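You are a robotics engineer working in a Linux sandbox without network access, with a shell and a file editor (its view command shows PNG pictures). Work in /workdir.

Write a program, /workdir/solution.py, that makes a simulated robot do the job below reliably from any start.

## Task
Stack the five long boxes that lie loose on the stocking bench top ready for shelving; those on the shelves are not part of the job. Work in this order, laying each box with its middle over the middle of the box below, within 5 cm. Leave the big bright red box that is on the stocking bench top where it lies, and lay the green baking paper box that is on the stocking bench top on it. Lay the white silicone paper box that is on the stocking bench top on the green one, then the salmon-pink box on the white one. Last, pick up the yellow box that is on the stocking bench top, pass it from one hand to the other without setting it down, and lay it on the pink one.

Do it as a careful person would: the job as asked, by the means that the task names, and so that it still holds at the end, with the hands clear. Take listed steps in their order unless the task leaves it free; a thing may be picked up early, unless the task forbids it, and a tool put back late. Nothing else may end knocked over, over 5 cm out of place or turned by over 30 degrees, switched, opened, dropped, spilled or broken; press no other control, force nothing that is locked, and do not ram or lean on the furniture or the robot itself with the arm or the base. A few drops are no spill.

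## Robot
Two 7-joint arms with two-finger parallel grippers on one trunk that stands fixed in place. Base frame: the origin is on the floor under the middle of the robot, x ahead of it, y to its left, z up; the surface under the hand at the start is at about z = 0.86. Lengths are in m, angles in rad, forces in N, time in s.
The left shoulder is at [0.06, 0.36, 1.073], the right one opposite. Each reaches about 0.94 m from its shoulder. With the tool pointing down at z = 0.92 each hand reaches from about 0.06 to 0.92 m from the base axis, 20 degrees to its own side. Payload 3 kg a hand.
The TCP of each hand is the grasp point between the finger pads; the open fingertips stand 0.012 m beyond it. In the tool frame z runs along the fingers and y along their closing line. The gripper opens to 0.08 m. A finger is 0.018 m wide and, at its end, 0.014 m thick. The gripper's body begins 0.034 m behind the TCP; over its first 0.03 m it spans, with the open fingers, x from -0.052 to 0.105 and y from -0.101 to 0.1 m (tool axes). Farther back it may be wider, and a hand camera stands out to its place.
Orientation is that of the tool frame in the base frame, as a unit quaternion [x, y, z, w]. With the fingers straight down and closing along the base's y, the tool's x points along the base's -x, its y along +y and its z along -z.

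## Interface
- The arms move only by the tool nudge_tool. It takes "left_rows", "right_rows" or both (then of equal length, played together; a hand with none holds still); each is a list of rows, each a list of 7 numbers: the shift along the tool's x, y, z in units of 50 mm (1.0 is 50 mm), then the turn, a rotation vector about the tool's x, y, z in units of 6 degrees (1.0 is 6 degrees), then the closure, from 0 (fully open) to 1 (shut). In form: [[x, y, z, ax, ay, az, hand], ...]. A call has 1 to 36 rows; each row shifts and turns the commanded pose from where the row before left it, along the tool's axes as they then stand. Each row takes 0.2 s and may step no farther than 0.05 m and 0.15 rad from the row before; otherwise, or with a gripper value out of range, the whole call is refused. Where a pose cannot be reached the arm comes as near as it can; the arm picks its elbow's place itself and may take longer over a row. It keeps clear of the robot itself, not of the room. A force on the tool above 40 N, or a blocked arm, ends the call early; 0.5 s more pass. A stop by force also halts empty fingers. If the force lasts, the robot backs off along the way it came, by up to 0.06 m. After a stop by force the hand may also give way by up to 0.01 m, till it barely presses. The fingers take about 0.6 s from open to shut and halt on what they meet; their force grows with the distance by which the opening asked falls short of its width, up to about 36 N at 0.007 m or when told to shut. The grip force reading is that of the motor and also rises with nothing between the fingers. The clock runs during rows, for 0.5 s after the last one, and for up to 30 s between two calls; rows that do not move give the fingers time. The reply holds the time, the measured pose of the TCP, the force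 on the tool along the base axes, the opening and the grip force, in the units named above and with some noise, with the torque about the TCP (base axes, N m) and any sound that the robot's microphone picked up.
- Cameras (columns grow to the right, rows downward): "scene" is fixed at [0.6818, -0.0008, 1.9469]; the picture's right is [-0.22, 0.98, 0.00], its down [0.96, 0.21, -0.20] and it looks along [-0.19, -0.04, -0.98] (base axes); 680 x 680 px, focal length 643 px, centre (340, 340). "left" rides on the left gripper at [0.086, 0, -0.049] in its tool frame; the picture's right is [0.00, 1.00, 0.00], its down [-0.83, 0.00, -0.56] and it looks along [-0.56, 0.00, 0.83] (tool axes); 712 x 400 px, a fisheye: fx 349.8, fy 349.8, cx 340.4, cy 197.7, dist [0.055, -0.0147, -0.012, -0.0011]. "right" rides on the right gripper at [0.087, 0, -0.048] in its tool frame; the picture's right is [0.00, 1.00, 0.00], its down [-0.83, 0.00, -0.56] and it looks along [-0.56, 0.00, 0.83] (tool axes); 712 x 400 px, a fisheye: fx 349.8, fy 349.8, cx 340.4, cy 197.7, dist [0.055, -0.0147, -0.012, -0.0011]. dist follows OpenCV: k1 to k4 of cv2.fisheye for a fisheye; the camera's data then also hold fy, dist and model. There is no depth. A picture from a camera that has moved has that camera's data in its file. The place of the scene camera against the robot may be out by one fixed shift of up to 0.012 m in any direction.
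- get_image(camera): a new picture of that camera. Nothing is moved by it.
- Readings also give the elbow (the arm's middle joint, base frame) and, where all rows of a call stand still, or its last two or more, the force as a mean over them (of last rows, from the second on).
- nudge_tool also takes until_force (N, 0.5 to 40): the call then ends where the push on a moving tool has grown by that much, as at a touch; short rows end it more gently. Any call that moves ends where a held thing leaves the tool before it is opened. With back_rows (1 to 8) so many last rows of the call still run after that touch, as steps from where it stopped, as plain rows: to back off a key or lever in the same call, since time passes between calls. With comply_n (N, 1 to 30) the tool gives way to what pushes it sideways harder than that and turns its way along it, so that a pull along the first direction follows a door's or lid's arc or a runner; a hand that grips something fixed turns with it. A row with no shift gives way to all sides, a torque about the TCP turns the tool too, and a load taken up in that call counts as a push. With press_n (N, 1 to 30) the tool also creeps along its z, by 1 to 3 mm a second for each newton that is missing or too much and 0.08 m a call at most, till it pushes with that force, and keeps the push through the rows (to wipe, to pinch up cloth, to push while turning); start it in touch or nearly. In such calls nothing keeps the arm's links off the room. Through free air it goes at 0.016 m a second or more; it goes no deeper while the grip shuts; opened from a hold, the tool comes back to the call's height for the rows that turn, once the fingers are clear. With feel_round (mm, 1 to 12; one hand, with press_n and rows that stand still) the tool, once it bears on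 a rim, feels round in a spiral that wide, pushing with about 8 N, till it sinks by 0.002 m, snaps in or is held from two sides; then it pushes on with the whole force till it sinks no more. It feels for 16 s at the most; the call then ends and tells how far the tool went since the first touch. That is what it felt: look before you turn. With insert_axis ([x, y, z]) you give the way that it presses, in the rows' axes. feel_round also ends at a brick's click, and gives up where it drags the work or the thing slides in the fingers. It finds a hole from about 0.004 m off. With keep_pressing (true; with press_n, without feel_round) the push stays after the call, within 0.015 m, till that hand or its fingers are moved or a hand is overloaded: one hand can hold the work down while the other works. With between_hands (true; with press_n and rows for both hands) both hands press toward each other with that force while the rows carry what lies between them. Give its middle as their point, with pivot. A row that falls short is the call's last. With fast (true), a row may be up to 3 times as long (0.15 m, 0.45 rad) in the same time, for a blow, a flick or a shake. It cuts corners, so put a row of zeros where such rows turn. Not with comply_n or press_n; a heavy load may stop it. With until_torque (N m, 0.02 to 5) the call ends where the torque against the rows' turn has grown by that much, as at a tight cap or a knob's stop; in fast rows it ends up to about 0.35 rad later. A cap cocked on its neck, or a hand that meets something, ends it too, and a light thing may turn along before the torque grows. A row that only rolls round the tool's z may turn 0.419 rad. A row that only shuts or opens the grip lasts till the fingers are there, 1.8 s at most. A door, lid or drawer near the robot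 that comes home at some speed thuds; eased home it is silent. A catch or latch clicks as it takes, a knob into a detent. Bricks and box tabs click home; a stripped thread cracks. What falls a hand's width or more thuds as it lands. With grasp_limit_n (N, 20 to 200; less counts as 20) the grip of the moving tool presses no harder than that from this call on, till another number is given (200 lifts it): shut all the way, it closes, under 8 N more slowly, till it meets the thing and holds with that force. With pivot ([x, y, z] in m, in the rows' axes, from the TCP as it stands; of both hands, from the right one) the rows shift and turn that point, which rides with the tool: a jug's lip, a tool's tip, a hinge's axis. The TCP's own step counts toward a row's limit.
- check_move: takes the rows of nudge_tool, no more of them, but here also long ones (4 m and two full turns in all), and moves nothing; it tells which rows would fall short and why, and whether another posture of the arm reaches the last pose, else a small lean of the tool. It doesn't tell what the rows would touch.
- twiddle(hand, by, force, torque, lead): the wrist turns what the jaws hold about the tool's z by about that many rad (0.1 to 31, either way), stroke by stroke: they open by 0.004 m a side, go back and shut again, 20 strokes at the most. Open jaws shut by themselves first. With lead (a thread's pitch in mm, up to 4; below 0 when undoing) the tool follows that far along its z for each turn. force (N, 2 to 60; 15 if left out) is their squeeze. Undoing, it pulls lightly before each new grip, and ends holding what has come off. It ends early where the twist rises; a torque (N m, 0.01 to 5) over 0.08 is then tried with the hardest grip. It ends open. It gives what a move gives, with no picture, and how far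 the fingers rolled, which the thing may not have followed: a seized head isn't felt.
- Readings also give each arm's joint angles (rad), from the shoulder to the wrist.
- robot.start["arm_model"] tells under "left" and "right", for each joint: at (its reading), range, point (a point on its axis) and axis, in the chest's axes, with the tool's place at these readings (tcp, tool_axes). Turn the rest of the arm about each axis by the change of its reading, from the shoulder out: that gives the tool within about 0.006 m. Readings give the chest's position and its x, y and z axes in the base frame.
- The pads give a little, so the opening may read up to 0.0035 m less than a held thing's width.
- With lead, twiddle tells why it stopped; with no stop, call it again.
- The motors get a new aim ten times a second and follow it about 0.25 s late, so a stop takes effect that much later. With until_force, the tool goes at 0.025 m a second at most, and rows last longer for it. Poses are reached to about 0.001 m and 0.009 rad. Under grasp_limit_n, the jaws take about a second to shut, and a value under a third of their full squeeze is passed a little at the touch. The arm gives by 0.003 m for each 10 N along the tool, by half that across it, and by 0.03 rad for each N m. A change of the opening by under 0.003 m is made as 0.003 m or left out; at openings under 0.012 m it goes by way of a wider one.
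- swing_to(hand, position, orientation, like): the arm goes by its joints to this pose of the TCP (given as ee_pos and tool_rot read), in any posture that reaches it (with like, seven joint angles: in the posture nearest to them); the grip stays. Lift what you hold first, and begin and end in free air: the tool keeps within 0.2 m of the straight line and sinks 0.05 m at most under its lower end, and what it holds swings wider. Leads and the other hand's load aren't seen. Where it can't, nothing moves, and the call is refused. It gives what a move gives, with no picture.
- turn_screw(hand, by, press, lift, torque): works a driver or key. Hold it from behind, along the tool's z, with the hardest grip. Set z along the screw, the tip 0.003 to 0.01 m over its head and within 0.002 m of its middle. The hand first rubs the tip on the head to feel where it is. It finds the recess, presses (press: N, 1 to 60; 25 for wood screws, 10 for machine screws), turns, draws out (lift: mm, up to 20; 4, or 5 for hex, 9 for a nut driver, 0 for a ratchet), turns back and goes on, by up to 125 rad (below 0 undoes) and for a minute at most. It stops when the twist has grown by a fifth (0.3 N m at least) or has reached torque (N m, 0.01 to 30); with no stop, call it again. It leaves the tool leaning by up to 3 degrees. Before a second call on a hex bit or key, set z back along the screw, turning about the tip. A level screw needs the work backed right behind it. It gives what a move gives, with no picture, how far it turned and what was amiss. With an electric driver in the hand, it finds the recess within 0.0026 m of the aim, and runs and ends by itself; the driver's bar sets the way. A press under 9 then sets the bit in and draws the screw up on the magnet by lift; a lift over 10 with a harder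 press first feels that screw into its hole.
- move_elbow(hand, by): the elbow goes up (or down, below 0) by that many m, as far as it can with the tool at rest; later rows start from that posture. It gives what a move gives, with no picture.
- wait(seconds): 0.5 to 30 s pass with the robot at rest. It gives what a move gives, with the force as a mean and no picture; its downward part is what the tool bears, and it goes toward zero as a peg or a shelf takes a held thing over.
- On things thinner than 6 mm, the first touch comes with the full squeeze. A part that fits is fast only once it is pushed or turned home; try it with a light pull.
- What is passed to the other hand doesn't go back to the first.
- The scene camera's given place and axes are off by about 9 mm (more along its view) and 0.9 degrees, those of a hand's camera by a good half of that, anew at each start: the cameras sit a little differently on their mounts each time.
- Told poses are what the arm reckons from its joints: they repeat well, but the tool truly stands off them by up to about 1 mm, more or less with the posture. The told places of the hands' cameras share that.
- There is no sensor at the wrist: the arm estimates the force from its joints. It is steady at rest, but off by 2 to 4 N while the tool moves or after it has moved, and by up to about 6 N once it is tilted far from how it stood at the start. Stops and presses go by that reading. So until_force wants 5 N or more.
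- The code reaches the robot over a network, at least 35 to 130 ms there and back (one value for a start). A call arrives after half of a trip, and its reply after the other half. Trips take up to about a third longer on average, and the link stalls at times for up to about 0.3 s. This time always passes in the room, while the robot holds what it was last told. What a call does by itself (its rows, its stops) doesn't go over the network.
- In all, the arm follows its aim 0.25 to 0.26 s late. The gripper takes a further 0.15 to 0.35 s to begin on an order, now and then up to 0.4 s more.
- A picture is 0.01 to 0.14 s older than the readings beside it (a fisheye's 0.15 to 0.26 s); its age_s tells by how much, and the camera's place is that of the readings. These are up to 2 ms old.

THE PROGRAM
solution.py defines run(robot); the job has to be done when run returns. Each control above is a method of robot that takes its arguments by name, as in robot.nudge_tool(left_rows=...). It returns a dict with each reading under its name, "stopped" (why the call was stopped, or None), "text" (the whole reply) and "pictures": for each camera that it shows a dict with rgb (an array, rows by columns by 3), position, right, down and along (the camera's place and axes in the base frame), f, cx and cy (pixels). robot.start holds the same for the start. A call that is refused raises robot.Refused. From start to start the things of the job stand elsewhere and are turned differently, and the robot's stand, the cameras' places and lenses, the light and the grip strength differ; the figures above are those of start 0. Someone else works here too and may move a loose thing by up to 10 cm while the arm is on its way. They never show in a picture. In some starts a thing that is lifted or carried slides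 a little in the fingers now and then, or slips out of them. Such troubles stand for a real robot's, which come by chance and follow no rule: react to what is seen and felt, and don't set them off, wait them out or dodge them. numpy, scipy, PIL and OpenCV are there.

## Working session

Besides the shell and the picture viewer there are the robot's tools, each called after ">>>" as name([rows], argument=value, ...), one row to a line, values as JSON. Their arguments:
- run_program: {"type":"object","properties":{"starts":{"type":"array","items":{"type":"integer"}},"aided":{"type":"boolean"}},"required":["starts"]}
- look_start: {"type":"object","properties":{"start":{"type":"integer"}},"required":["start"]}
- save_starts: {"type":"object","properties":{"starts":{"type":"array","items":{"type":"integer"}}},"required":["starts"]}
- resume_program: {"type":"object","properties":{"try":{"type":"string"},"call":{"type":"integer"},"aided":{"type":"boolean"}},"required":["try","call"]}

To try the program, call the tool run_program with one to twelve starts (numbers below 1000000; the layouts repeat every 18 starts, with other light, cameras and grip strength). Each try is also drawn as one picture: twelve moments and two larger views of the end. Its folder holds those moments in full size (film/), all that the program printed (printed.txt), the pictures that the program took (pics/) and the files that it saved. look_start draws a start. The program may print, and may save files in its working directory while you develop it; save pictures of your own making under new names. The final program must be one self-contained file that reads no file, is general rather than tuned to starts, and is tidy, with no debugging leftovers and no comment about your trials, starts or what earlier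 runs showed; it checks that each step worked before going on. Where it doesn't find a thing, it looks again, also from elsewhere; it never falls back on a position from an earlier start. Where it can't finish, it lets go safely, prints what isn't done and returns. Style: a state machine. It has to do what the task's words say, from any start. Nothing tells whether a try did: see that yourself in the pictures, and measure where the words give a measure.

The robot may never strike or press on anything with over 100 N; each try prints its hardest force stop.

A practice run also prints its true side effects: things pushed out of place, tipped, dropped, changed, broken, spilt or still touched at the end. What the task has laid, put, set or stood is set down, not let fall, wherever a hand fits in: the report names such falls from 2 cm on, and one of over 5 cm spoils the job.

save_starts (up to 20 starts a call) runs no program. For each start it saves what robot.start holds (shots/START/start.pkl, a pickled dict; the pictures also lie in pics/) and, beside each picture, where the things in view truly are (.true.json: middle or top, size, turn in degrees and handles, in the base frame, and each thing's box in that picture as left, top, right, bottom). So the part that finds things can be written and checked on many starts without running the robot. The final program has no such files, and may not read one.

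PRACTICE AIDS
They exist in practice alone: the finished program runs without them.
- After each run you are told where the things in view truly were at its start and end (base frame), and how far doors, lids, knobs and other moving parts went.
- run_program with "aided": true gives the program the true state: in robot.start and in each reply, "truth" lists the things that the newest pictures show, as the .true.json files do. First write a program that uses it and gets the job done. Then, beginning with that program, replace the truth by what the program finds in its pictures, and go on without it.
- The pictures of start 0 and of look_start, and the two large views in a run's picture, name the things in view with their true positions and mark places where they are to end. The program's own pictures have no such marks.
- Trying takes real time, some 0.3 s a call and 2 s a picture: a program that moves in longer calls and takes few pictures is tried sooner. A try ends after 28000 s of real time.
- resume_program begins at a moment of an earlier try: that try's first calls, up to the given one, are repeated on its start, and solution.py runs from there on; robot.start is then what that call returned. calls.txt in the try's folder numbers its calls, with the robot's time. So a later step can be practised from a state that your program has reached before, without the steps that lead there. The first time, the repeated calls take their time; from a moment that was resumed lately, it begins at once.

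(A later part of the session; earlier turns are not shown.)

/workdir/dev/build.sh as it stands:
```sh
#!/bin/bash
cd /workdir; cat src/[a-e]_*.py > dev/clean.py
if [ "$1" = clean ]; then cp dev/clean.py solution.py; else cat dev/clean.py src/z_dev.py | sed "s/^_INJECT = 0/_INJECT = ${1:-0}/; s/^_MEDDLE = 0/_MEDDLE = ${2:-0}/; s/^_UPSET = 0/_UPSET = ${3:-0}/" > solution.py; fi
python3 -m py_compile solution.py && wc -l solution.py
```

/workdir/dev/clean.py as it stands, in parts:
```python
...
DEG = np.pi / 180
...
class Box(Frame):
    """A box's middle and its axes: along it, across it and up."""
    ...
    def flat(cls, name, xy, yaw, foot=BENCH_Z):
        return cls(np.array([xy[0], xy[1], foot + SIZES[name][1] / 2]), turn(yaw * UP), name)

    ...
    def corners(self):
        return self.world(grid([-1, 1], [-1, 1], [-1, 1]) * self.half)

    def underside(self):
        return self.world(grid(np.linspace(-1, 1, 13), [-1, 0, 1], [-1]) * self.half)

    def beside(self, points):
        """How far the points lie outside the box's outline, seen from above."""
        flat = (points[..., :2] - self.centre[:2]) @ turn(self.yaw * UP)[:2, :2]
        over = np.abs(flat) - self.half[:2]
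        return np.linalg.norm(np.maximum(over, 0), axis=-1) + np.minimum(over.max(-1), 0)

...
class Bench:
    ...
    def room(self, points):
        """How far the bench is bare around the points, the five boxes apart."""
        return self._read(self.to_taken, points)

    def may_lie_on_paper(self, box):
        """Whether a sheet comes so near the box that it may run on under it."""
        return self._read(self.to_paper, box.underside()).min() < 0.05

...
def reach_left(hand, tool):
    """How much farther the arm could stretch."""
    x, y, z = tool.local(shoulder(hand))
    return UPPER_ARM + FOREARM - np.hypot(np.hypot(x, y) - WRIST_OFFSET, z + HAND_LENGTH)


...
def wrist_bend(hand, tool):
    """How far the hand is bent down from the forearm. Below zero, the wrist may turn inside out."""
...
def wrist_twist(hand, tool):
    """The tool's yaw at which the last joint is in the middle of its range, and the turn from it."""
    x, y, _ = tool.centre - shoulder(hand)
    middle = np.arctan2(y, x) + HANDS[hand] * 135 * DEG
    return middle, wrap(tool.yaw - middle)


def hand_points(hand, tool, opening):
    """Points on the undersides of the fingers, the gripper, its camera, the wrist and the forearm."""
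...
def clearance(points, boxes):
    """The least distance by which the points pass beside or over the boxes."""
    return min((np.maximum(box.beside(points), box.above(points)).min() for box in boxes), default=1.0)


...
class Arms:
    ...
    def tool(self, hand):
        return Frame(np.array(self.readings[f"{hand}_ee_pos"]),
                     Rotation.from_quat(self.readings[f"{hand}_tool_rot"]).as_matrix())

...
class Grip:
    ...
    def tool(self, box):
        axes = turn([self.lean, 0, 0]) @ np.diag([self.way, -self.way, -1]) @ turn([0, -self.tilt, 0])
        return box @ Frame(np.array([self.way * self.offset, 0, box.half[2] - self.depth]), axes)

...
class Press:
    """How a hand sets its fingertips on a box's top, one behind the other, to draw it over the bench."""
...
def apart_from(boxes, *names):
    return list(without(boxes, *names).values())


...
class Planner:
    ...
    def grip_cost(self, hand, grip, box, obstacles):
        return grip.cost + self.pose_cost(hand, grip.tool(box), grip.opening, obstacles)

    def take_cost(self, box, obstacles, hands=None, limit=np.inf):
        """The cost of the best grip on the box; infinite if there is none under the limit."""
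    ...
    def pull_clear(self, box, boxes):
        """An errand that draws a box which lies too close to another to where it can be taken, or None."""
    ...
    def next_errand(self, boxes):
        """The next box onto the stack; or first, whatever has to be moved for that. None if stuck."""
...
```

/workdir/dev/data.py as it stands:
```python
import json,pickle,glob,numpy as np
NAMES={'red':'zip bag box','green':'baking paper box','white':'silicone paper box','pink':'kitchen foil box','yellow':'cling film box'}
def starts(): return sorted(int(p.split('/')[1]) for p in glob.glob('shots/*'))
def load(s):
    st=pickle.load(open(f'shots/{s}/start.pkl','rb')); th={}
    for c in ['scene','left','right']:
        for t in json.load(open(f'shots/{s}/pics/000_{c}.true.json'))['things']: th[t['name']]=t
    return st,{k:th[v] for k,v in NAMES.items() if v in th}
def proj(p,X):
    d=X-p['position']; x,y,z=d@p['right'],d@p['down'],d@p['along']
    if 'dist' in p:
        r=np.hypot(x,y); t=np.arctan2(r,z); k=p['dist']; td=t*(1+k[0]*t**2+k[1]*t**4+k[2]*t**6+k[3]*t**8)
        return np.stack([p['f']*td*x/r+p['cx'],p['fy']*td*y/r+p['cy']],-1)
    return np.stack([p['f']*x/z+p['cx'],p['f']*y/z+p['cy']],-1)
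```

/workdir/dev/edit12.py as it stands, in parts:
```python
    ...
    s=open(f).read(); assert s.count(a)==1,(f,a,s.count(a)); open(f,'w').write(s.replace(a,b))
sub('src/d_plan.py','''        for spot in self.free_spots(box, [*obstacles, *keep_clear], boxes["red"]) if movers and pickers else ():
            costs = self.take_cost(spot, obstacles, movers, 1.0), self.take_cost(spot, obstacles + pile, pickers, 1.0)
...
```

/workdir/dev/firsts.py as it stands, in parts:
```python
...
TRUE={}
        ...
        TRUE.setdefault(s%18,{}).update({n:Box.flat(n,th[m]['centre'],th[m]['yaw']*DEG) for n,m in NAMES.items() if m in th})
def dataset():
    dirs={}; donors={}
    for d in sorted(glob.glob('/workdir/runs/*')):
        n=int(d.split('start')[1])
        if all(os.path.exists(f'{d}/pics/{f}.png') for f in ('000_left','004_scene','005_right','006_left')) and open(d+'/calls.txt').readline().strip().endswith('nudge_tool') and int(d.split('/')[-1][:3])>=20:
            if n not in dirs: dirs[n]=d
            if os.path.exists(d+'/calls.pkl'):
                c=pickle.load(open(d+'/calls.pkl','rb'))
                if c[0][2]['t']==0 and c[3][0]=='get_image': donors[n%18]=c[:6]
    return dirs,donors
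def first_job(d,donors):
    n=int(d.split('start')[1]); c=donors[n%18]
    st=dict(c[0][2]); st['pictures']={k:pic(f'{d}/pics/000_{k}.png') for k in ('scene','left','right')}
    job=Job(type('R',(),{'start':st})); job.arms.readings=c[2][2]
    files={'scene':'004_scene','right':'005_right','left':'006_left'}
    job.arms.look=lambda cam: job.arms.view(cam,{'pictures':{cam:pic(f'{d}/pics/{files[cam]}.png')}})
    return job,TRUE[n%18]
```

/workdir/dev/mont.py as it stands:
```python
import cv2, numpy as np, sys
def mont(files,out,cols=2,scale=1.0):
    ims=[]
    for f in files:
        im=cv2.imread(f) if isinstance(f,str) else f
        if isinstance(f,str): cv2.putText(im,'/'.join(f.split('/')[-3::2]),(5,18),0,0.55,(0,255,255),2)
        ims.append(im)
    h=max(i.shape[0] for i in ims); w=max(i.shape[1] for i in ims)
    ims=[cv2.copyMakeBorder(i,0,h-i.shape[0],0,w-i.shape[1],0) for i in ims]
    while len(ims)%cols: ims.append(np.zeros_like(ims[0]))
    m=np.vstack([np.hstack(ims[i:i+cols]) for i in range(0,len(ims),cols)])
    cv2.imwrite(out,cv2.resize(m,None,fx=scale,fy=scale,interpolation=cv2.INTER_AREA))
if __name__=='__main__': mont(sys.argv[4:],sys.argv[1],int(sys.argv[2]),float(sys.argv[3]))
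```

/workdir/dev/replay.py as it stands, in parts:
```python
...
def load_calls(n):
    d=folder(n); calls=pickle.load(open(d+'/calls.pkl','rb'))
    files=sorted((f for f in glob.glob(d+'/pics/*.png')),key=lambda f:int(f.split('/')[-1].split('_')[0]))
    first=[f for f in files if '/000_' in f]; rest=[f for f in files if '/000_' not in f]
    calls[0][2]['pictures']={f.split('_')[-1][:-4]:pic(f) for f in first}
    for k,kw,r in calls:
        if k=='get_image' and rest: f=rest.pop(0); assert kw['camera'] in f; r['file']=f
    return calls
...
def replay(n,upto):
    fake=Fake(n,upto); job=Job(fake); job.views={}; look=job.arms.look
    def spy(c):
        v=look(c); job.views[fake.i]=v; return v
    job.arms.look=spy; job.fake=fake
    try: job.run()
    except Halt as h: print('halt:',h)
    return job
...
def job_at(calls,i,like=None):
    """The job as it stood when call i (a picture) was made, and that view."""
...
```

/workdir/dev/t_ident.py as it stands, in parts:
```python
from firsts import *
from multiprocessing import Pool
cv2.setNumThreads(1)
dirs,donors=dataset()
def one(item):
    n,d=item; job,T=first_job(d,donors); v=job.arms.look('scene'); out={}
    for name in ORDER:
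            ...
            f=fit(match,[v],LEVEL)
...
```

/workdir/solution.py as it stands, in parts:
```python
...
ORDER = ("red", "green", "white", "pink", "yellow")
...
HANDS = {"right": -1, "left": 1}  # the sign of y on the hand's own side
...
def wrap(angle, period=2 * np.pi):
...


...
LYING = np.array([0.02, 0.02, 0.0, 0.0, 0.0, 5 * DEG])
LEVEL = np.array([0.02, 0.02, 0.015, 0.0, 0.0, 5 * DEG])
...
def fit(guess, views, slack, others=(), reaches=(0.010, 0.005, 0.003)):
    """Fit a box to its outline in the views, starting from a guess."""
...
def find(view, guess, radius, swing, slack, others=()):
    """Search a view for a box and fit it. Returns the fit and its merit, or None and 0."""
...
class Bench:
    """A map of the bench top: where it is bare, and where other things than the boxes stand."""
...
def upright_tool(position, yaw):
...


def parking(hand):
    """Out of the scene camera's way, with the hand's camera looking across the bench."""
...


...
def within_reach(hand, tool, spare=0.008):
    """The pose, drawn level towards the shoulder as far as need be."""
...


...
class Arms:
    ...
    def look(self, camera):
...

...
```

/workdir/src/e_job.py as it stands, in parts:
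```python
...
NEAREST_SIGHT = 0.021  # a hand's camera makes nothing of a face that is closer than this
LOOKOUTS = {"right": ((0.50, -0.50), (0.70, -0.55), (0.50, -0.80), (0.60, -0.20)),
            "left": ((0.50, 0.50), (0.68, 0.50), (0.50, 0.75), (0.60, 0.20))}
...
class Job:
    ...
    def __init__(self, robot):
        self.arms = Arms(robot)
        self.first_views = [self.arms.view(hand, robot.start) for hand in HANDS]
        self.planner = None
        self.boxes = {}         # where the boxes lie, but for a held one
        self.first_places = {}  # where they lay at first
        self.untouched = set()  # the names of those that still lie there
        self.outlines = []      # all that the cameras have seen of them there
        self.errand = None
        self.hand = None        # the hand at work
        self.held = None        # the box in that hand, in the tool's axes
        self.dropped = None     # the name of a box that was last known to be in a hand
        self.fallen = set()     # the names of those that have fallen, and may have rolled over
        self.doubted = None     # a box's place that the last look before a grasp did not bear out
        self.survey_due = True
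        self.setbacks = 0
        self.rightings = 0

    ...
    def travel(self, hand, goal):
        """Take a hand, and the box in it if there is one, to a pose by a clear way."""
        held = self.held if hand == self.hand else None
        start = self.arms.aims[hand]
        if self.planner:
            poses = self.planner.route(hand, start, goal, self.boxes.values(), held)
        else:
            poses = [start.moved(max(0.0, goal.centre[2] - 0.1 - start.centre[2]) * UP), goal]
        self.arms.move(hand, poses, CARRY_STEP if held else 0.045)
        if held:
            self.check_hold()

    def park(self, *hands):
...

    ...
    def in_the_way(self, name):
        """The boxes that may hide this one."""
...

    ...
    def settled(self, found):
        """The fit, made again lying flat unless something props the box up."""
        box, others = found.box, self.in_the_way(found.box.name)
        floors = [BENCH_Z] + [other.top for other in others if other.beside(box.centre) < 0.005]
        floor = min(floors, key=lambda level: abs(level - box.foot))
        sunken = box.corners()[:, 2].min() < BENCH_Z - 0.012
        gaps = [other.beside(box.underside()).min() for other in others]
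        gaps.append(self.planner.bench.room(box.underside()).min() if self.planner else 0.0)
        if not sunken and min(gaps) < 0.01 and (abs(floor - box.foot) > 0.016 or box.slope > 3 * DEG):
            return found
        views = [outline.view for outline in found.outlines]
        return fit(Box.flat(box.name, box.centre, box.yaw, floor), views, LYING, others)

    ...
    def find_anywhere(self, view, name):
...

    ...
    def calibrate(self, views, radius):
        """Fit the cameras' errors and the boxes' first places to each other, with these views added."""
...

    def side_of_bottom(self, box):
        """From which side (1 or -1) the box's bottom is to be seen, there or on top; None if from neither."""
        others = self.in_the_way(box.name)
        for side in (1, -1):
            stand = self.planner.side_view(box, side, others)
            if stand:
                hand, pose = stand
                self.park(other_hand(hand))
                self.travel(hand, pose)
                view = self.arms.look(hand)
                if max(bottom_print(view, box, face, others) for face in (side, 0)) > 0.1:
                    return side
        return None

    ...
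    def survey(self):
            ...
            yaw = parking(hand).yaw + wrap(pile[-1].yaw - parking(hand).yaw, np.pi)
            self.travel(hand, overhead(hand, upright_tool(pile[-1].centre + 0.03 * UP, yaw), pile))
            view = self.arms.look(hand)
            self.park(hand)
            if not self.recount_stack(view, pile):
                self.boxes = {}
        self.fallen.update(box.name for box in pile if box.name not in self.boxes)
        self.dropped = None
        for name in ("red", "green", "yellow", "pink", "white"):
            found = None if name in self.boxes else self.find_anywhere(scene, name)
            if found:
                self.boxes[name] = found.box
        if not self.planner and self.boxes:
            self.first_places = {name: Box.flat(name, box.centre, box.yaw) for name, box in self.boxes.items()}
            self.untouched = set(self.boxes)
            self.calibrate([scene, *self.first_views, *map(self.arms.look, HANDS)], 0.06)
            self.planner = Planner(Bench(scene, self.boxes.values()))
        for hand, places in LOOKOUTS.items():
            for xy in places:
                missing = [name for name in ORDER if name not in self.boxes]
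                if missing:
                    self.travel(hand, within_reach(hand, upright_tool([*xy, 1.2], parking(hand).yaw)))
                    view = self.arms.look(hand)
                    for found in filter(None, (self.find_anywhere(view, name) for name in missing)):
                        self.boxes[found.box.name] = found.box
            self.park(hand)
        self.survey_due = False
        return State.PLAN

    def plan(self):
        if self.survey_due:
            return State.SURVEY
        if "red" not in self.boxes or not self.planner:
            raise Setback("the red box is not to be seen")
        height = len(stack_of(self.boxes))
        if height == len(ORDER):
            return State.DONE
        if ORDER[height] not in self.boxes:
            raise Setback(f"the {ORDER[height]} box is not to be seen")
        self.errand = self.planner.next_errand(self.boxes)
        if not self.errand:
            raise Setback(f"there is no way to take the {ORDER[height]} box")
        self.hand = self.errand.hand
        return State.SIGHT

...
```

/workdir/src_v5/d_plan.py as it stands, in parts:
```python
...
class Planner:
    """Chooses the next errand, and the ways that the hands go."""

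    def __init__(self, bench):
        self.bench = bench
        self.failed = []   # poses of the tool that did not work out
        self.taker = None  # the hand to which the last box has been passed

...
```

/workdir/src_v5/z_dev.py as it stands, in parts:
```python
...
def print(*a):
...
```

```bash
cd /workdir/dev && python3 - <<'E'
s=open('firsts.py').read()
s=s.replace("def dataset():","""for f in sorted(glob.glob('/workdir/runs/*/calls.pkl'),reverse=True):
    k=int(f.split('start')[1].split('/')[0])%18
    if len(TRUE.get(k,()))<5:
        r=pickle.load(open(f,'rb'))[0][2]
        if r['t']==0 and r.get('truth'):
            th={t['name']:t for t in r['truth']}
            TRUE.setdefault(k,{}).update({n:Box.flat(n,th[m]['centre'],th[m]['yaw']*DEG) for n,m in NAMES.items() if m in th})
def dataset():""")
open('firsts.py','w').write(s)
E
cat > t_ident_show.py <<'E'
import pickle,numpy as np
res=pickle.load(open('ident.pkl','rb'))
for name in ('red','pink','green','white','yellow'):
    rows=[]
    for n,o in res.items():
        m=lambda r: r[1]*r[2]**2*(r[1]>0.15)*(r[2]>0.5)*(r[3]>30)
        good=max([r for r in o[name] if r[0]==name],key=m,default=None); bad=max([r for r in o[name] if r[0]!=name],key=m,default=None)
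        rows.append(((m(good) if good else 0)-(m(bad) if bad else 0),n,good,bad))
    rows.sort(key=lambda r:r[0]); print(name,np.round(np.percentile([r[0] for r in rows],[0,2,5,25,50]),2))
    f=lambda r: r and (r[0],*[round(float(x),2) for x in r[1:3]],int(r[3]),int(r[4]),round(float(r[5]),3))
    for r in rows[:8 if name in('red','pink') else 4]: print('  ',round(r[0],2),r[1],f(r[2]),f(r[3]))
E
time OMP_NUM_THREADS=1 OPENBLAS_NUM_THREADS=1 python3 t_ident.py && python3 t_ident_show.py
```

```text
221 18 {}
red [-0.06  0.52  0.57  0.69  0.78]
   -0.06 830025 ('red', 0.65, 0.53, 59, 16, 0.024) ('pink', 0.41, 0.77, 98, 8, -0.066)
   0.37 315 ('red', 0.89, 0.83, 80, 28, -0.006) ('-', 0.42, 0.76, 96, 8, -0.079)
   0.45 720005 ('red', 0.87, 0.78, 64, 29, -0.008) ('pink', 0.19, 0.61, 48, 16, -0.012)
   0.47 305 ('red', 0.86, 1.0, 104, 32, -0.003) ('pink', 0.41, 0.98, 88, 16, -0.027)
   0.5 414 ('red', 0.91, 0.79, 59, 31, -0.005) ('pink', 0.27, 0.5, 85, 8, -0.026)
   0.54 830027 ('red', 0.74, 0.85, 70, 32, 0.011) ('pink', 0.3, 0.47, 78, 8, -0.049)
   0.55 309 ('red', 0.83, 0.86, 80, 30, -0.003) ('pink', 0.17, 0.64, 85, 16, -0.038)
   0.55 319 ('red', 0.93, 0.9, 104, 26, 0.009) ('pink', 0.34, 0.76, 96, 8, -0.069)
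pink [-0.27  0.04  0.12  0.5   0.66]
   -0.27 1429 ('pink', 0.49, 0.82, 53, 28, 0.018) ('red', 0.77, 0.88, 90, 22, 0.026)
   -0.09 230011 ('pink', 0.62, 0.94, 77, 28, -0.0) ('red', 0.77, 0.9, 90, 23, 0.024)
   -0.06 421 ('pink', 0.58, 1.0, 90, 28, 0.005) ('red', 0.78, 0.9, 90, 23, 0.022)
   -0.05 313 ('pink', 0.53, 0.99, 87, 28, 0.006) ('red', 0.77, 0.86, 89, 21, 0.026)
   0.03 254 ('pink', 0.37, 0.88, 90, 22, -0.01) ('red', 0.69, 0.61, 56, 17, 0.004)
   0.05 204 ('pink', 0.68, 0.96, 86, 27, 0.007) ('red', 0.77, 0.87, 88, 22, 0.021)
   0.08 320 ('pink', 0.57, 0.81, 52, 28, 0.014) ('red', 0.75, 0.63, 75, 13, 0.02)
   0.08 2015 ('pink', 0.56, 1.0, 90, 28, 0.01) ('red', 0.64, 0.86, 90, 21, 0.002)
green [0.25 0.48 0.52 0.66 0.76]
   0.25 830025 ('green', 0.78, 0.7, 84, 19, 0.013) ('-', 0.46, 0.52, 45, 14, -0.01)
   0.41 319 ('green', 0.88, 0.76, 102, 18, 0.004) ('-', 0.29, 0.56, 39, 17, 0.001)
   0.45 71 ('green', 0.88, 0.78, 83, 24, -0.028) ('-', 0.28, 0.56, 44, 14, 0.0)
   0.46 830032 ('green', 0.89, 0.72, 85, 20, -0.003) ('-', 0.32, 0.4, 39, 13, -0.001)
white [0.51 0.55 0.64 0.74 0.78]
   0.51 310 ('white', 0.66, 0.88, 87, 12, 0.011) ('-', 0.13, 0.62, 27, 7, -0.005)
   0.51 309 ('white', 0.71, 1.0, 98, 14, -0.003) ('-', 0.24, 0.91, 34, 7, -0.012)
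   0.53 255 ('white', 0.79, 0.82, 98, 7, 0.015) ('-', 0.14, 0.51, 11, 7, 0.007)
   0.54 830025 ('white', 0.8, 0.82, 98, 7, 0.033) ('-', 0.1, 0.42, 13, 4, 0.003)
yellow [0.16 0.54 0.59 0.73 0.8 ]
   0.16 403 ('yellow', 0.17, 0.96, 81, 28, 0.016) ('-', 0.19, 0.54, 6, 14, 0.003)
   0.37 720014 ('yellow', 0.44, 1.0, 90, 28, 0.023) ('-', 0.29, 0.51, 48, 14, -0.005)
   0.5 610016 ('yellow', 0.5, 1.0, 90, 28, 0.012) ('-', 0.09, 0.66, 46, 14, 0.012)
   0.51 0 ('yellow', 0.73, 0.84, 69, 25, -0.0) ('-', -0.02, 0.0, 0, 0, 0.0)
real	4m7.156s
user	7m4.264s
sys	0m4.454s
```

```bash
cd /workdir/dev && cat > t_dead.py <<'E'
from replay import *
job=replay(87,72)
print({n:np.round(b.centre,3) for n,b in job.boxes.items()})
P=job.planner; box=job.boxes['white']; obs=apart_from(job.boxes,'white')
print('carton',P.bench.carton,'paper',P.bench.may_lie_on_paper(box),'room',P.bench.room(box.underside()).min(),'gaps',[(o.name,round(o.beside(box.underside()).min(),4)) for o in obs])
print('take',P.take_cost(box,obs),'pull',P.pull_clear(box,job.boxes))
for way,off,t in product((1,-1),(0,),(0,15,21,28,36)):
    p=Press(way,off,t*DEG); tool=p.tool(box)
    for hand in ('right',):
        pts=hand_points(hand,tool,p.opening)
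        print(way,t,hand,round(P.grip_cost(hand,p,box,obs),2),'reach',round(reach_left(hand,tool),3),'twist',round(wrist_twist(hand,tool)[1]/DEG),'clear',round(clearance(pts,obs),4),'bend',round(wrist_bend(hand,tool)/DEG))
b=P.bench
im=np.dstack([np.clip(b.to_paper*2500,0,255),np.clip(b.to_taken*2500,0,255),np.clip(b.to_clutter*2500,0,255)]).astype(np.uint8)
for o in job.boxes.values():
    c=o.corners()[:,:2]; cv2.polylines(im,[cv2.convexHull(np.int32((c[:,::-1]-[b.YS[0],b.XS[0]])/b.CELL))],True,(0,0,0),1)
cv2.imwrite('a.png',cv2.resize(im,None,fx=2.5,fy=2.5,interpolation=cv2.INTER_NEAREST))
pickle.dump((job.boxes and {n:(x.centre,x.axes) for n,x in job.boxes.items()}),open('dead.pkl','wb'))
E
python3 t_dead.py 2>&1 | tail -22
```

```text
Setback in pull: the green box would not be drawn aside: stopped in row 7 (right hand): the force on the tool passed its limit at 40 N (the readings are from after the stop); the commanded pose is now the measured one
Setback in lay: the right hand did not get there: stopped in row 9 (right hand): the held thing left the tool; the commanded pose is now the measured one
Setback in plan: there is no way to take the white box
Setback in plan: there is no way to take the white box
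halt: limit
{'red': array([ 0.551, -0.31 ,  0.891]), 'green': array([ 0.55 , -0.309,  0.951]), 'yellow': array([0.505, 0.147, 0.885]), 'pink': array([0.757, 0.084, 0.888]), 'white': array([ 0.617, -0.313,  0.885])}
carton (np.float64(0.8750000000000007), np.float64(-0.13499999999999923), np.float64(0.5450000000000009)) paper True room 0.0 gaps [('red', np.float64(0.0056)), ('green', np.float64(0.008)), ('yellow', np.float64(0.1457)), ('pink', np.float64(0.097))]
take inf pull None
1 0 right inf reach 0.235 twist -55 clear -0.018 bend 43
1 15 right inf reach 0.291 twist -55 clear -0.0251 bend 21
1 21 right inf reach 0.31 twist -56 clear -0.0219 bend 11
1 28 right inf reach 0.331 twist -56 clear -0.0192 bend 0
1 36 right inf reach 0.349 twist -56 clear -0.0176 bend -13
-1 0 right inf reach 0.253 twist 124 clear -0.011 bend 41
-1 15 right inf reach 0.192 twist 124 clear 0.0028 bend 63
-1 21 right 3.45 reach 0.168 twist 124 clear 0.0069 bend 71
-1 28 right 2.82 reach 0.139 twist 124 clear 0.0122 bend 81
-1 36 right 2.3 reach 0.107 twist 124 clear 0.0187 bend 92
```

View /workdir/dev/a.png

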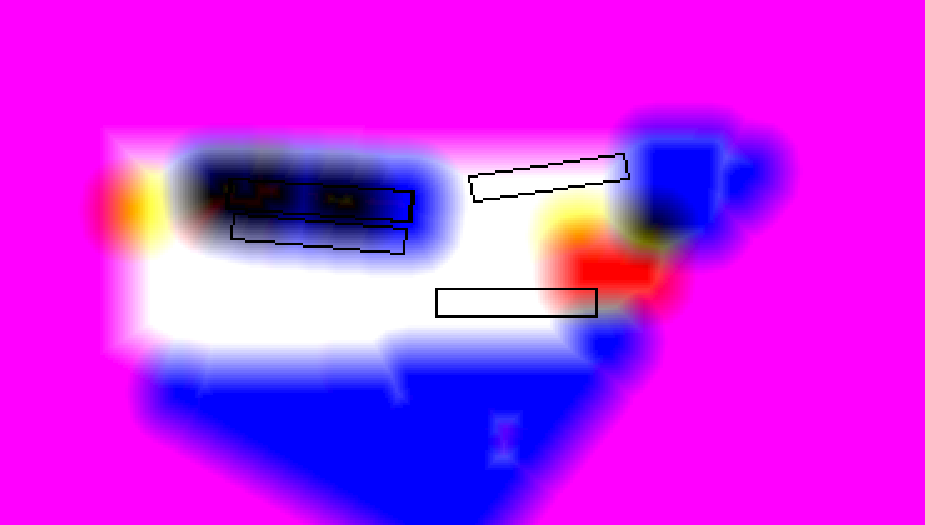

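```bash
cd /workdir/dev && python3 - <<'E'
import pickle,numpy as np
res=pickle.load(open('ident.pkl','rb'))
m=lambda r: r[1]*r[2]**2*(r[1]>0.15)*(r[2]>0.5)*(r[3]>30)
def at(o,name,who): return max([m(r) for r in o[name] if r[0]==who],default=0)
rows=sorted((at(o,'red','red')+at(o,'pink','pink')-at(o,'red','pink')-at(o,'pink','red'),n,[round(float(at(o,a,b)),2) for a,b in (('red','red'),('pink','pink'),('red','pink'),('pink','red'))]) for n,o in res.items())
for r in rows[:8]: print(round(r[0],2),*r[1:])
print('pink first, wrong by', sorted(round(float(at(o,'pink','red')-at(o,'red','red')),2) for o in res.values())[-6:])
for name in ('red','pink','green','white','yellow'):
    print(name,'foot of true',np.round(np.percentile([max([r for r in o[name] if r[0]==name],key=m)[5] for o in res.values()],[0,1,50,99,100]),3),'merit',np.round(np.percentile([at(o,name,name) for o in res.values()],[0,1,5,50]),2),
      'stray',sorted((round(float(at(o,name,'-')),2),n) for n,o in res.items())[-3:], 'on others', sorted((round(float(max(at(o,name,w) for w in ('red','pink','green','white','yellow') if w!=name)),2),n) for n,o in res.items())[-2:])
E
grep -n "find_anywhere" ../src/*.py
```

```text
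0.55 720005 [0.53, 0.44, 0.07, 0.35]
0.56 313 [0.69, 0.51, 0.07, 0.56]
0.64 1429 [0.91, 0.33, 0.0, 0.59]
0.66 204 [0.61, 0.63, 0.0, 0.58]
0.67 309 [0.62, 0.57, 0.07, 0.46]
0.69 830027 [0.54, 0.64, 0.0, 0.5]
0.72 254 [0.69, 0.29, 0.0, 0.26]
0.74 421 [0.8, 0.58, 0.0, 0.64]
pink first, wrong by [-0.16, -0.16, -0.16, -0.12, -0.04, -0.03]
red foot of true [-0.027 -0.022  0.001  0.024  0.035] merit [0.18 0.55 0.72 0.86] stray [(0.24, 315), (0.24, 500014), (0.26, 202)] on others [(0.32, 308), (0.4, 305)]
pink foot of true [-0.023 -0.019  0.003  0.029  0.037] merit [0.29 0.38 0.56 0.85] stray [(0.14, 422), (0.14, 780013), (0.15, 3)] on others [(0.63, 230011), (0.64, 421)]
green foot of true [-0.028 -0.027 -0.     0.025  0.032] merit [0.38 0.48 0.61 0.81] stray [(0.31, 500018), (0.33, 305), (0.34, 313)] on others [(0.0, 890008), (0.0, 910024)]
white foot of true [-0.024 -0.019  0.004  0.025  0.036] merit [0.51 0.55 0.72 0.78] stray [(0.21, 500005), (0.21, 830029), (0.26, 54)] on others [(0.0, 910024), (0.08, 830017)]
yellow foot of true [-0.028 -0.019  0.004  0.03   0.035] merit [0.16 0.5  0.59 0.81] stray [(0.13, 2000), (0.16, 830020), (0.19, 780013)] on others [(0.0, 890008), (0.0, 910024)]
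../src/e_job.py:154:    def find_anywhere(self, view, name):
../src/e_job.py:324:            found = None if name in self.boxes else self.find_anywhere(scene, name)
../src/e_job.py:338:                    for found in filter(None, (self.find_anywhere(view, name) for name in missing)):
```

```bash
cd /workdir && cp -r src src_v6 && python3 - <<'E'
def edit(p,pairs):
    s=open(p).read()
    for a,b in pairs:
        assert s.count(a)==1,a
        s=s.replace(a,b)
    open(p,'w').write(s)
edit('src/d_plan.py',[('''    def __init__(self, bench):
        self.bench = bench
''','''    def __init__(self):
        self.bench = None  # its map, once that is drawn
''')])
edit('src/e_job.py',[
('''LOOKOUTS = {''','''# A box that is found is not taken for another. Glare makes red look like pink, so both orders are tried.
SEARCH_ORDERS = (("red", "green", "yellow", "pink", "white"), ("green", "yellow", "pink", "red", "white"))
LOOKOUTS = {'''),
('        self.planner = None\n','        self.planner = Planner()\n'),
('''        if self.planner:
            poses''','''        if self.planner.bench:
            poses'''),
('.min() if self.planner else 0.0)','.min() if self.planner.bench else 0.0)'),
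('''    def find_anywhere(self, view, name):
        guess = Box.flat(name, (0.6, -0.08), 0.0)
        found, merit = find(view, guess, 0.7, 90 * DEG, LEVEL, self.in_the_way(name))
        return self.settled(found) if merit > 0.2 else None
''','''    def find_missing(self, view):
        """Add the missing boxes that the view shows, anywhere on the bench."""
        known, trials = self.boxes, []
        for names in sorted({tuple(name for name in order if name not in known) for order in SEARCH_ORDERS}):
            self.boxes, total = dict(known), 0.0
            for name in names:
                guess = Box.flat(name, (0.6, -0.08), 0.0)
                found, merit = find(view, guess, 0.7, 90 * DEG, LEVEL, self.in_the_way(name))
                if merit > 0.2:
                    self.boxes[name] = self.settled(found).box
                    total += merit
            trials.append((total, self.boxes))
        self.boxes = max(trials, key=lambda trial: trial[0])[1]
'''),
('''    def side_of_bottom(self, box):''','''    def get_bearings(self, scene):
        """Find the boxes and calibrate the cameras on them; then do both afresh, with the truer cameras."""
        views = [scene, *self.first_views, *map(self.arms.look, HANDS)]
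        for _ in range(2):
            self.boxes, self.outlines = {}, []
            self.find_missing(scene)
            self.first_places = {name: Box.flat(name, box.centre, box.yaw) for name, box in self.boxes.items()}
            self.untouched = set(self.boxes)
            self.calibrate(views, 0.06)

    def side_of_bottom(self, box):'''),
('''        for name in ("red", "green", "yellow", "pink", "white"):
            found = None if name in self.boxes else self.find_anywhere(scene, name)
            if found:
                self.boxes[name] = found.box
        if not self.planner and self.boxes:
            self.first_places = {name: Box.flat(name, box.centre, box.yaw) for name, box in self.boxes.items()}
            self.untouched = set(self.boxes)
            self.calibrate([scene, *self.first_views, *map(self.arms.look, HANDS)], 0.06)
            self.planner = Planner(Bench(scene, self.boxes.values()))
        for hand, places in LOOKOUTS.items():
            for xy in places:
                missing = [name for name in ORDER if name not in self.boxes]
                if missing:
                    self.travel(hand, within_reach(hand, upright_tool([*xy, 1.2], parking(hand).yaw)))
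                    view = self.arms.look(hand)
                    for found in filter(None, (self.find_anywhere(view, name) for name in missing)):
                        self.boxes[found.box.name] = found.box
            self.park(hand)
''','''        if self.planner.bench:
            self.find_missing(scene)
        else:
            self.get_bearings(scene)
        for hand, places in LOOKOUTS.items():
            for xy in places:
                if len(self.boxes) < len(ORDER):
                    self.travel(hand, within_reach(hand, upright_tool([*xy, 1.2], parking(hand).yaw)))
                    self.find_missing(self.arms.look(hand))
            self.park(hand)
        if self.boxes and not self.errand:  # at first, and again when the map has left no way to go on
            self.planner.bench = Bench(scene, self.boxes.values())
'''),
('if "red" not in self.boxes or not self.planner:','if "red" not in self.boxes:'),
])
E
dev/build.sh clean; awk 'length>120{print FILENAME": "FNR}' solution.py; grep -n "self.planner)\|self.planner:\|self.planner else\|Planner(" solution.py
cat > dev/t_ident2.py <<'E'
from firsts import *
from multiprocessing import Pool
import time
cv2.setNumThreads(1)
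dirs,donors=dataset()
def one(item):
    n,d=item; job,T=first_job(d,donors); v=job.arms.look('scene'); c=time.process_time()
    job.get_bearings(v); c=time.process_time()-c
    err={k:(np.linalg.norm(b.centre-T[k].centre)*1000,wrap(b.yaw-T[k].yaw,np.pi)/DEG) for k,b in job.boxes.items()}
    sup={k:fit(b,[v],LYING,apart_from(job.boxes,k)).support for k,b in job.boxes.items()}
    return n,(err,sup,c)
if __name__=='__main__':
    items=[(n,d) for n,d in dirs.items() if len(sys.argv)<2 or str(n) in sys.argv[1:]]
    with Pool(2) as p: res=dict(p.map(one,items,1))
    pickle.dump(res,open('/workdir/dev/ident2.pkl','wb'))
    print(len(res),'cpu',np.percentile([r[2] for r in res.values()],[50,100]),'missing',[(n,set(ORDER)-set(r[0])) for n,r in res.items() if len(r[0])<5])
    print('worst place',sorted(((round(float(e[0]),1),n,k) for n,r in res.items() for k,e in r[0].items()),reverse=True)[:6])
    print('worst yaw',sorted(((round(abs(float(e[1])),1),n,k) for n,r in res.items() for k,e in r[0].items()),reverse=True)[:6])
    print('least support',sorted((round(float(s),2),n,k) for n,r in res.items() for k,s in r[1].items())[:6])
E
cd dev; OMP_NUM_THREADS=1 OPENBLAS_NUM_THREADS=1 python3 t_ident2.py 830025 403 1429 313 720005 254
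```

```text
1953 solution.py
1405:        self.planner = Planner()
6 cpu [11.80331902 12.40962913] missing [(403, {'yellow'})]
worst place [(5.2, 830025, 'yellow'), (4.9, 830025, 'pink'), (4.0, 720005, 'yellow'), (4.0, 720005, 'pink'), (4.0, 313, 'yellow'), (3.8, 313, 'pink')]
worst yaw [(0.7, 313, 'green'), (0.6, 830025, 'green'), (0.6, 313, 'white'), (0.5, 1429, 'green'), (0.5, 403, 'green'), (0.4, 1429, 'white')]
least support [(0.78, 1429, 'pink'), (0.82, 720005, 'red'), (0.85, 830025, 'green'), (0.88, 313, 'red'), (0.9, 313, 'pink'), (0.92, 720005, 'pink')]
```

```bash
cd /workdir/dev; (OMP_NUM_THREADS=1 OPENBLAS_NUM_THREADS=1 python3 t_ident2.py > ident2.txt 2>&1; cat ident2.txt)
```

```text
Still running in the background as job /tmp/bash_jobs.1000/e32f9320246b (pid 18016).
```

```bash
cd /workdir; cat dev/ident2.txt; dev/build.sh 0 0 0
```

```text
221 cpu [11.62003844 14.3917763 ] missing [(403, {'yellow'})]
worst place [(6.4, 45, 'yellow'), (5.5, 500008, 'yellow'), (5.4, 610009, 'green'), (5.3, 500008, 'pink'), (5.2, 830025, 'yellow'), (5.2, 45, 'pink')]
worst yaw [(1.0, 2017, 'yellow'), (0.8, 720000, 'red'), (0.8, 50004, 'red'), (0.8, 198, 'red'), (0.8, 0, 'red'), (0.7, 720010, 'white')]
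least support [(0.7, 32, 'yellow'), (0.77, 274, 'green'), (0.78, 1429, 'pink'), (0.79, 2017, 'red'), (0.8, 34, 'green'), (0.81, 209, 'green')]
2089 solution.py
```

>>> run_program(starts=[830025,403], aided=true)

```text
start 830025: the program ran to its end; ended at 181 s after 107 calls; force stops 0; side effects: none; picture: runs/088_start830025/film.png
truly, at the start (base frame, m): baking paper box middle [0.434, -0.414, 0.889], turned 84.0 degrees; zip bag box middle [0.551, -0.31, 0.891], turned -94.0 degrees; silicone paper box middle [0.736, -0.342, 0.885], turned -92.0 degrees; kitchen foil box middle [0.755, 0.08, 0.888], turned -90.0 degrees; cling film box middle [0.504, 0.144, 0.885], turned -82.0 degrees
truly, at the end (base frame, m): baking paper box middle [0.552, -0.31, 0.951], turned 86.0 degrees; zip bag box middle [0.551, -0.31, 0.891], turned -94.0 degrees; silicone paper box middle [0.552, -0.309, 1.004], turned -94.0 degrees; kitchen foil box middle [0.55, -0.312, 1.057], turned -94.0 degrees; cling film box middle [0.549, -0.311, 1.109], turned -94.0 degrees; sponge middle [0.52, 0.55, 0.876]; ink pad middle [0.52, 0.4, 0.868], turned -90.0 degrees
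truly, parts that move: right cupboard door turns from 0 (shut) to 105 (open) degrees: 0 at the start, 0 to 0 on the way, 0 at the end; right carton flap turns from 0 (shut) to 150 (open) degrees: 112 at the start, 112 to 112 on the way, 112 at the end; front carton flap turns from 0 (shut) to 150 (open) degrees: 128 at the start, 128 to 128 on the way, 128 at the end; left carton flap turns from 0 (shut) to 150 (open) degrees: 108 at the start, 108 to 108 on the way, 108 at the end; clear key slides from 0 (shut) to 4 (open) mm: -0 at the start, -0 to -0 on the way, -0 at the end; top bench drawer slides from 0 (shut) to 400 (open) mm: 0 at the start, 0 to 0 on the way, 0 at the end; print key slides from 0 (shut) to 4 (open) mm: -0 at the start, -0 to -0 on the way, -0 at the end; station power switch turns from -12 (shut) to 12 (open) degrees: 12 at the start, 12 to 12 on the way, 12 at the end
[180s] The five boxes are stacked.

start 403: the program ran to its end; ended at 211 s after 127 calls; force stops 0; side effects: none; picture: runs/088_start403/film.png
truly, at the start (base frame, m): baking paper box middle [0.397, -0.354, 0.889], turned -89.0 degrees; zip bag box middle [0.543, -0.29, 0.891], turned -90.0 degrees; silicone paper box middle [0.645, -0.387, 0.885], turned 101.0 degrees; kitchen foil box middle [0.655, 0.08, 0.888], turned -90.0 degrees; cling film box middle [0.444, 0.012, 0.885], turned -178.0 degrees; front carton flap middle [0.794, 0.055, 1.007], turned to 128.0 degrees (shut 0.0, open 150.0); handle bag roll middle [0.879, 0.057, 0.935], turned -90.0 degrees; handle bag roll middle [0.852, 0.057, 0.89], turned -90.0 degrees; right carton flap middle [0.905, -0.119, 1.01], turned to 112.0 degrees (shut 0.0, open 150.0); delivery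 note middle [0.61, 0.27, 0.86], turned -94.0 degrees; rubber stamp middle [0.73, 0.265, 0.899], turned -82.0 degrees; open carton middle [0.905, 0.055, 0.916], turned -90.0 degrees; handle bag roll middle [0.905, 0.055, 0.89], turned -90.0 degrees; handle bag roll middle [0.931, 0.055, 0.935], turned -90.0 degrees; left carton flap middle [0.905, 0.226, 1.011], turned to 108.0 degrees (shut 0.0, open 150.0)
truly, at the end (base frame, m): baking paper box middle [0.544, -0.288, 0.951], turned -90.0 degrees; zip bag box middle [0.543, -0.29, 0.891], turned -90.0 degrees; silicone paper box middle [0.546, -0.289, 1.004], turned 90.0 degrees; kitchen foil box middle [0.546, -0.289, 1.057], turned -90.0 degrees; cling film box middle [0.547, -0.287, 1.109], turned -89.0 degrees; sponge middle [0.42, 0.55, 0.876]; ink pad middle [0.42, 0.4, 0.868], turned -90.0 degrees; kitchen scale middle [0.655, 0.605, 0.869], turned 0.0 degrees
truly, parts that move: front carton flap turns from 0 (shut) to 150 (open) degrees: 128 at the start, 128 to 128 on the way, 128 at the end; right carton flap turns from 0 (shut) to 150 (open) degrees: 112 at the start, 112 to 112 on the way, 112 at the end; left carton flap turns from 0 (shut) to 150 (open) degrees: 108 at the start, 108 to 108 on the way, 108 at the end; clear key slides from 0 (shut) to 4 (open) mm: -0 at the start, -0 to -0 on the way, -0 at the end; print key slides from 0 (shut) to 4 (open) mm: -0 at the start, -0 to -0 on the way, -0 at the end; station power switch turns from -12 (shut) to 12 (open) degrees: 12 at the start, 12 to 12 on the way, 12 at the end
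[211s] The five boxes are stacked.
```

```bash
cd /workdir/dev && cat > t_dead2.py <<'E'
from replay import *
boxes={n:Box(c,a,n) for n,(c,a) in pickle.load(open('dead.pkl','rb')).items()}
job=replay('88:830025',6)
def show(e): return e and (e.name,e.hand,type(e.grip).__name__,round(e.cost,2),np.round(e.goal.centre-boxes[e.name].centre,3))
print('first map',show(job.planner.next_errand(boxes)))
calls=load_calls(87); j,v=job_at(calls,71)
j.planner.bench=Bench(v,boxes.values()); print('redrawn map',show(j.planner.next_errand(boxes)),np.round(j.planner.bench.carton,3),np.round(job.planner.bench.carton,3))
E
python3 t_dead2.py; cd ..; grep -m2 "^survey\|^plan" runs/088_start403/log.txt | cut -c1-260; dev/build.sh 3 1 0
```

```text
halt: limit
first map ('white', 'right', 'Press', np.float64(3.23), array([ 0.081, -0.058,  0.   ]))
redrawn map ('white', 'right', 'Press', np.float64(3.23), array([ 0.081, -0.058,  0.   ])) [ 0.875 -0.135  0.54 ] [ 0.875 -0.135  0.54 ]
survey    t22 call8 cpu10.0 g(0.398,-0.354,0.889,-89,0.0)e[-0,1,0,-0.5,t0] p(0.658,0.082,0.887,-90,0.0)e[-2,3,-1,-0.0,t0] r(0.545,-0.289,0.891,-90,0.0)e[-1,2,0,0.1,t0] w(0.648,-0.387,0.885,-79,0.0)e[1,3,0,-0.3,t0] y(0.445,0.011,0.885,2,0.0)e[1,-1,0,-0.1,t0] ca
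plan      t22 call8 cpu0.7 white right aside c3.5 grip[1.0, 0.02, 0.015, 0.08, 0.0, 0.0] goal [ 0.72  -0.38   0.885] -90 meet None
2089 solution.py
```

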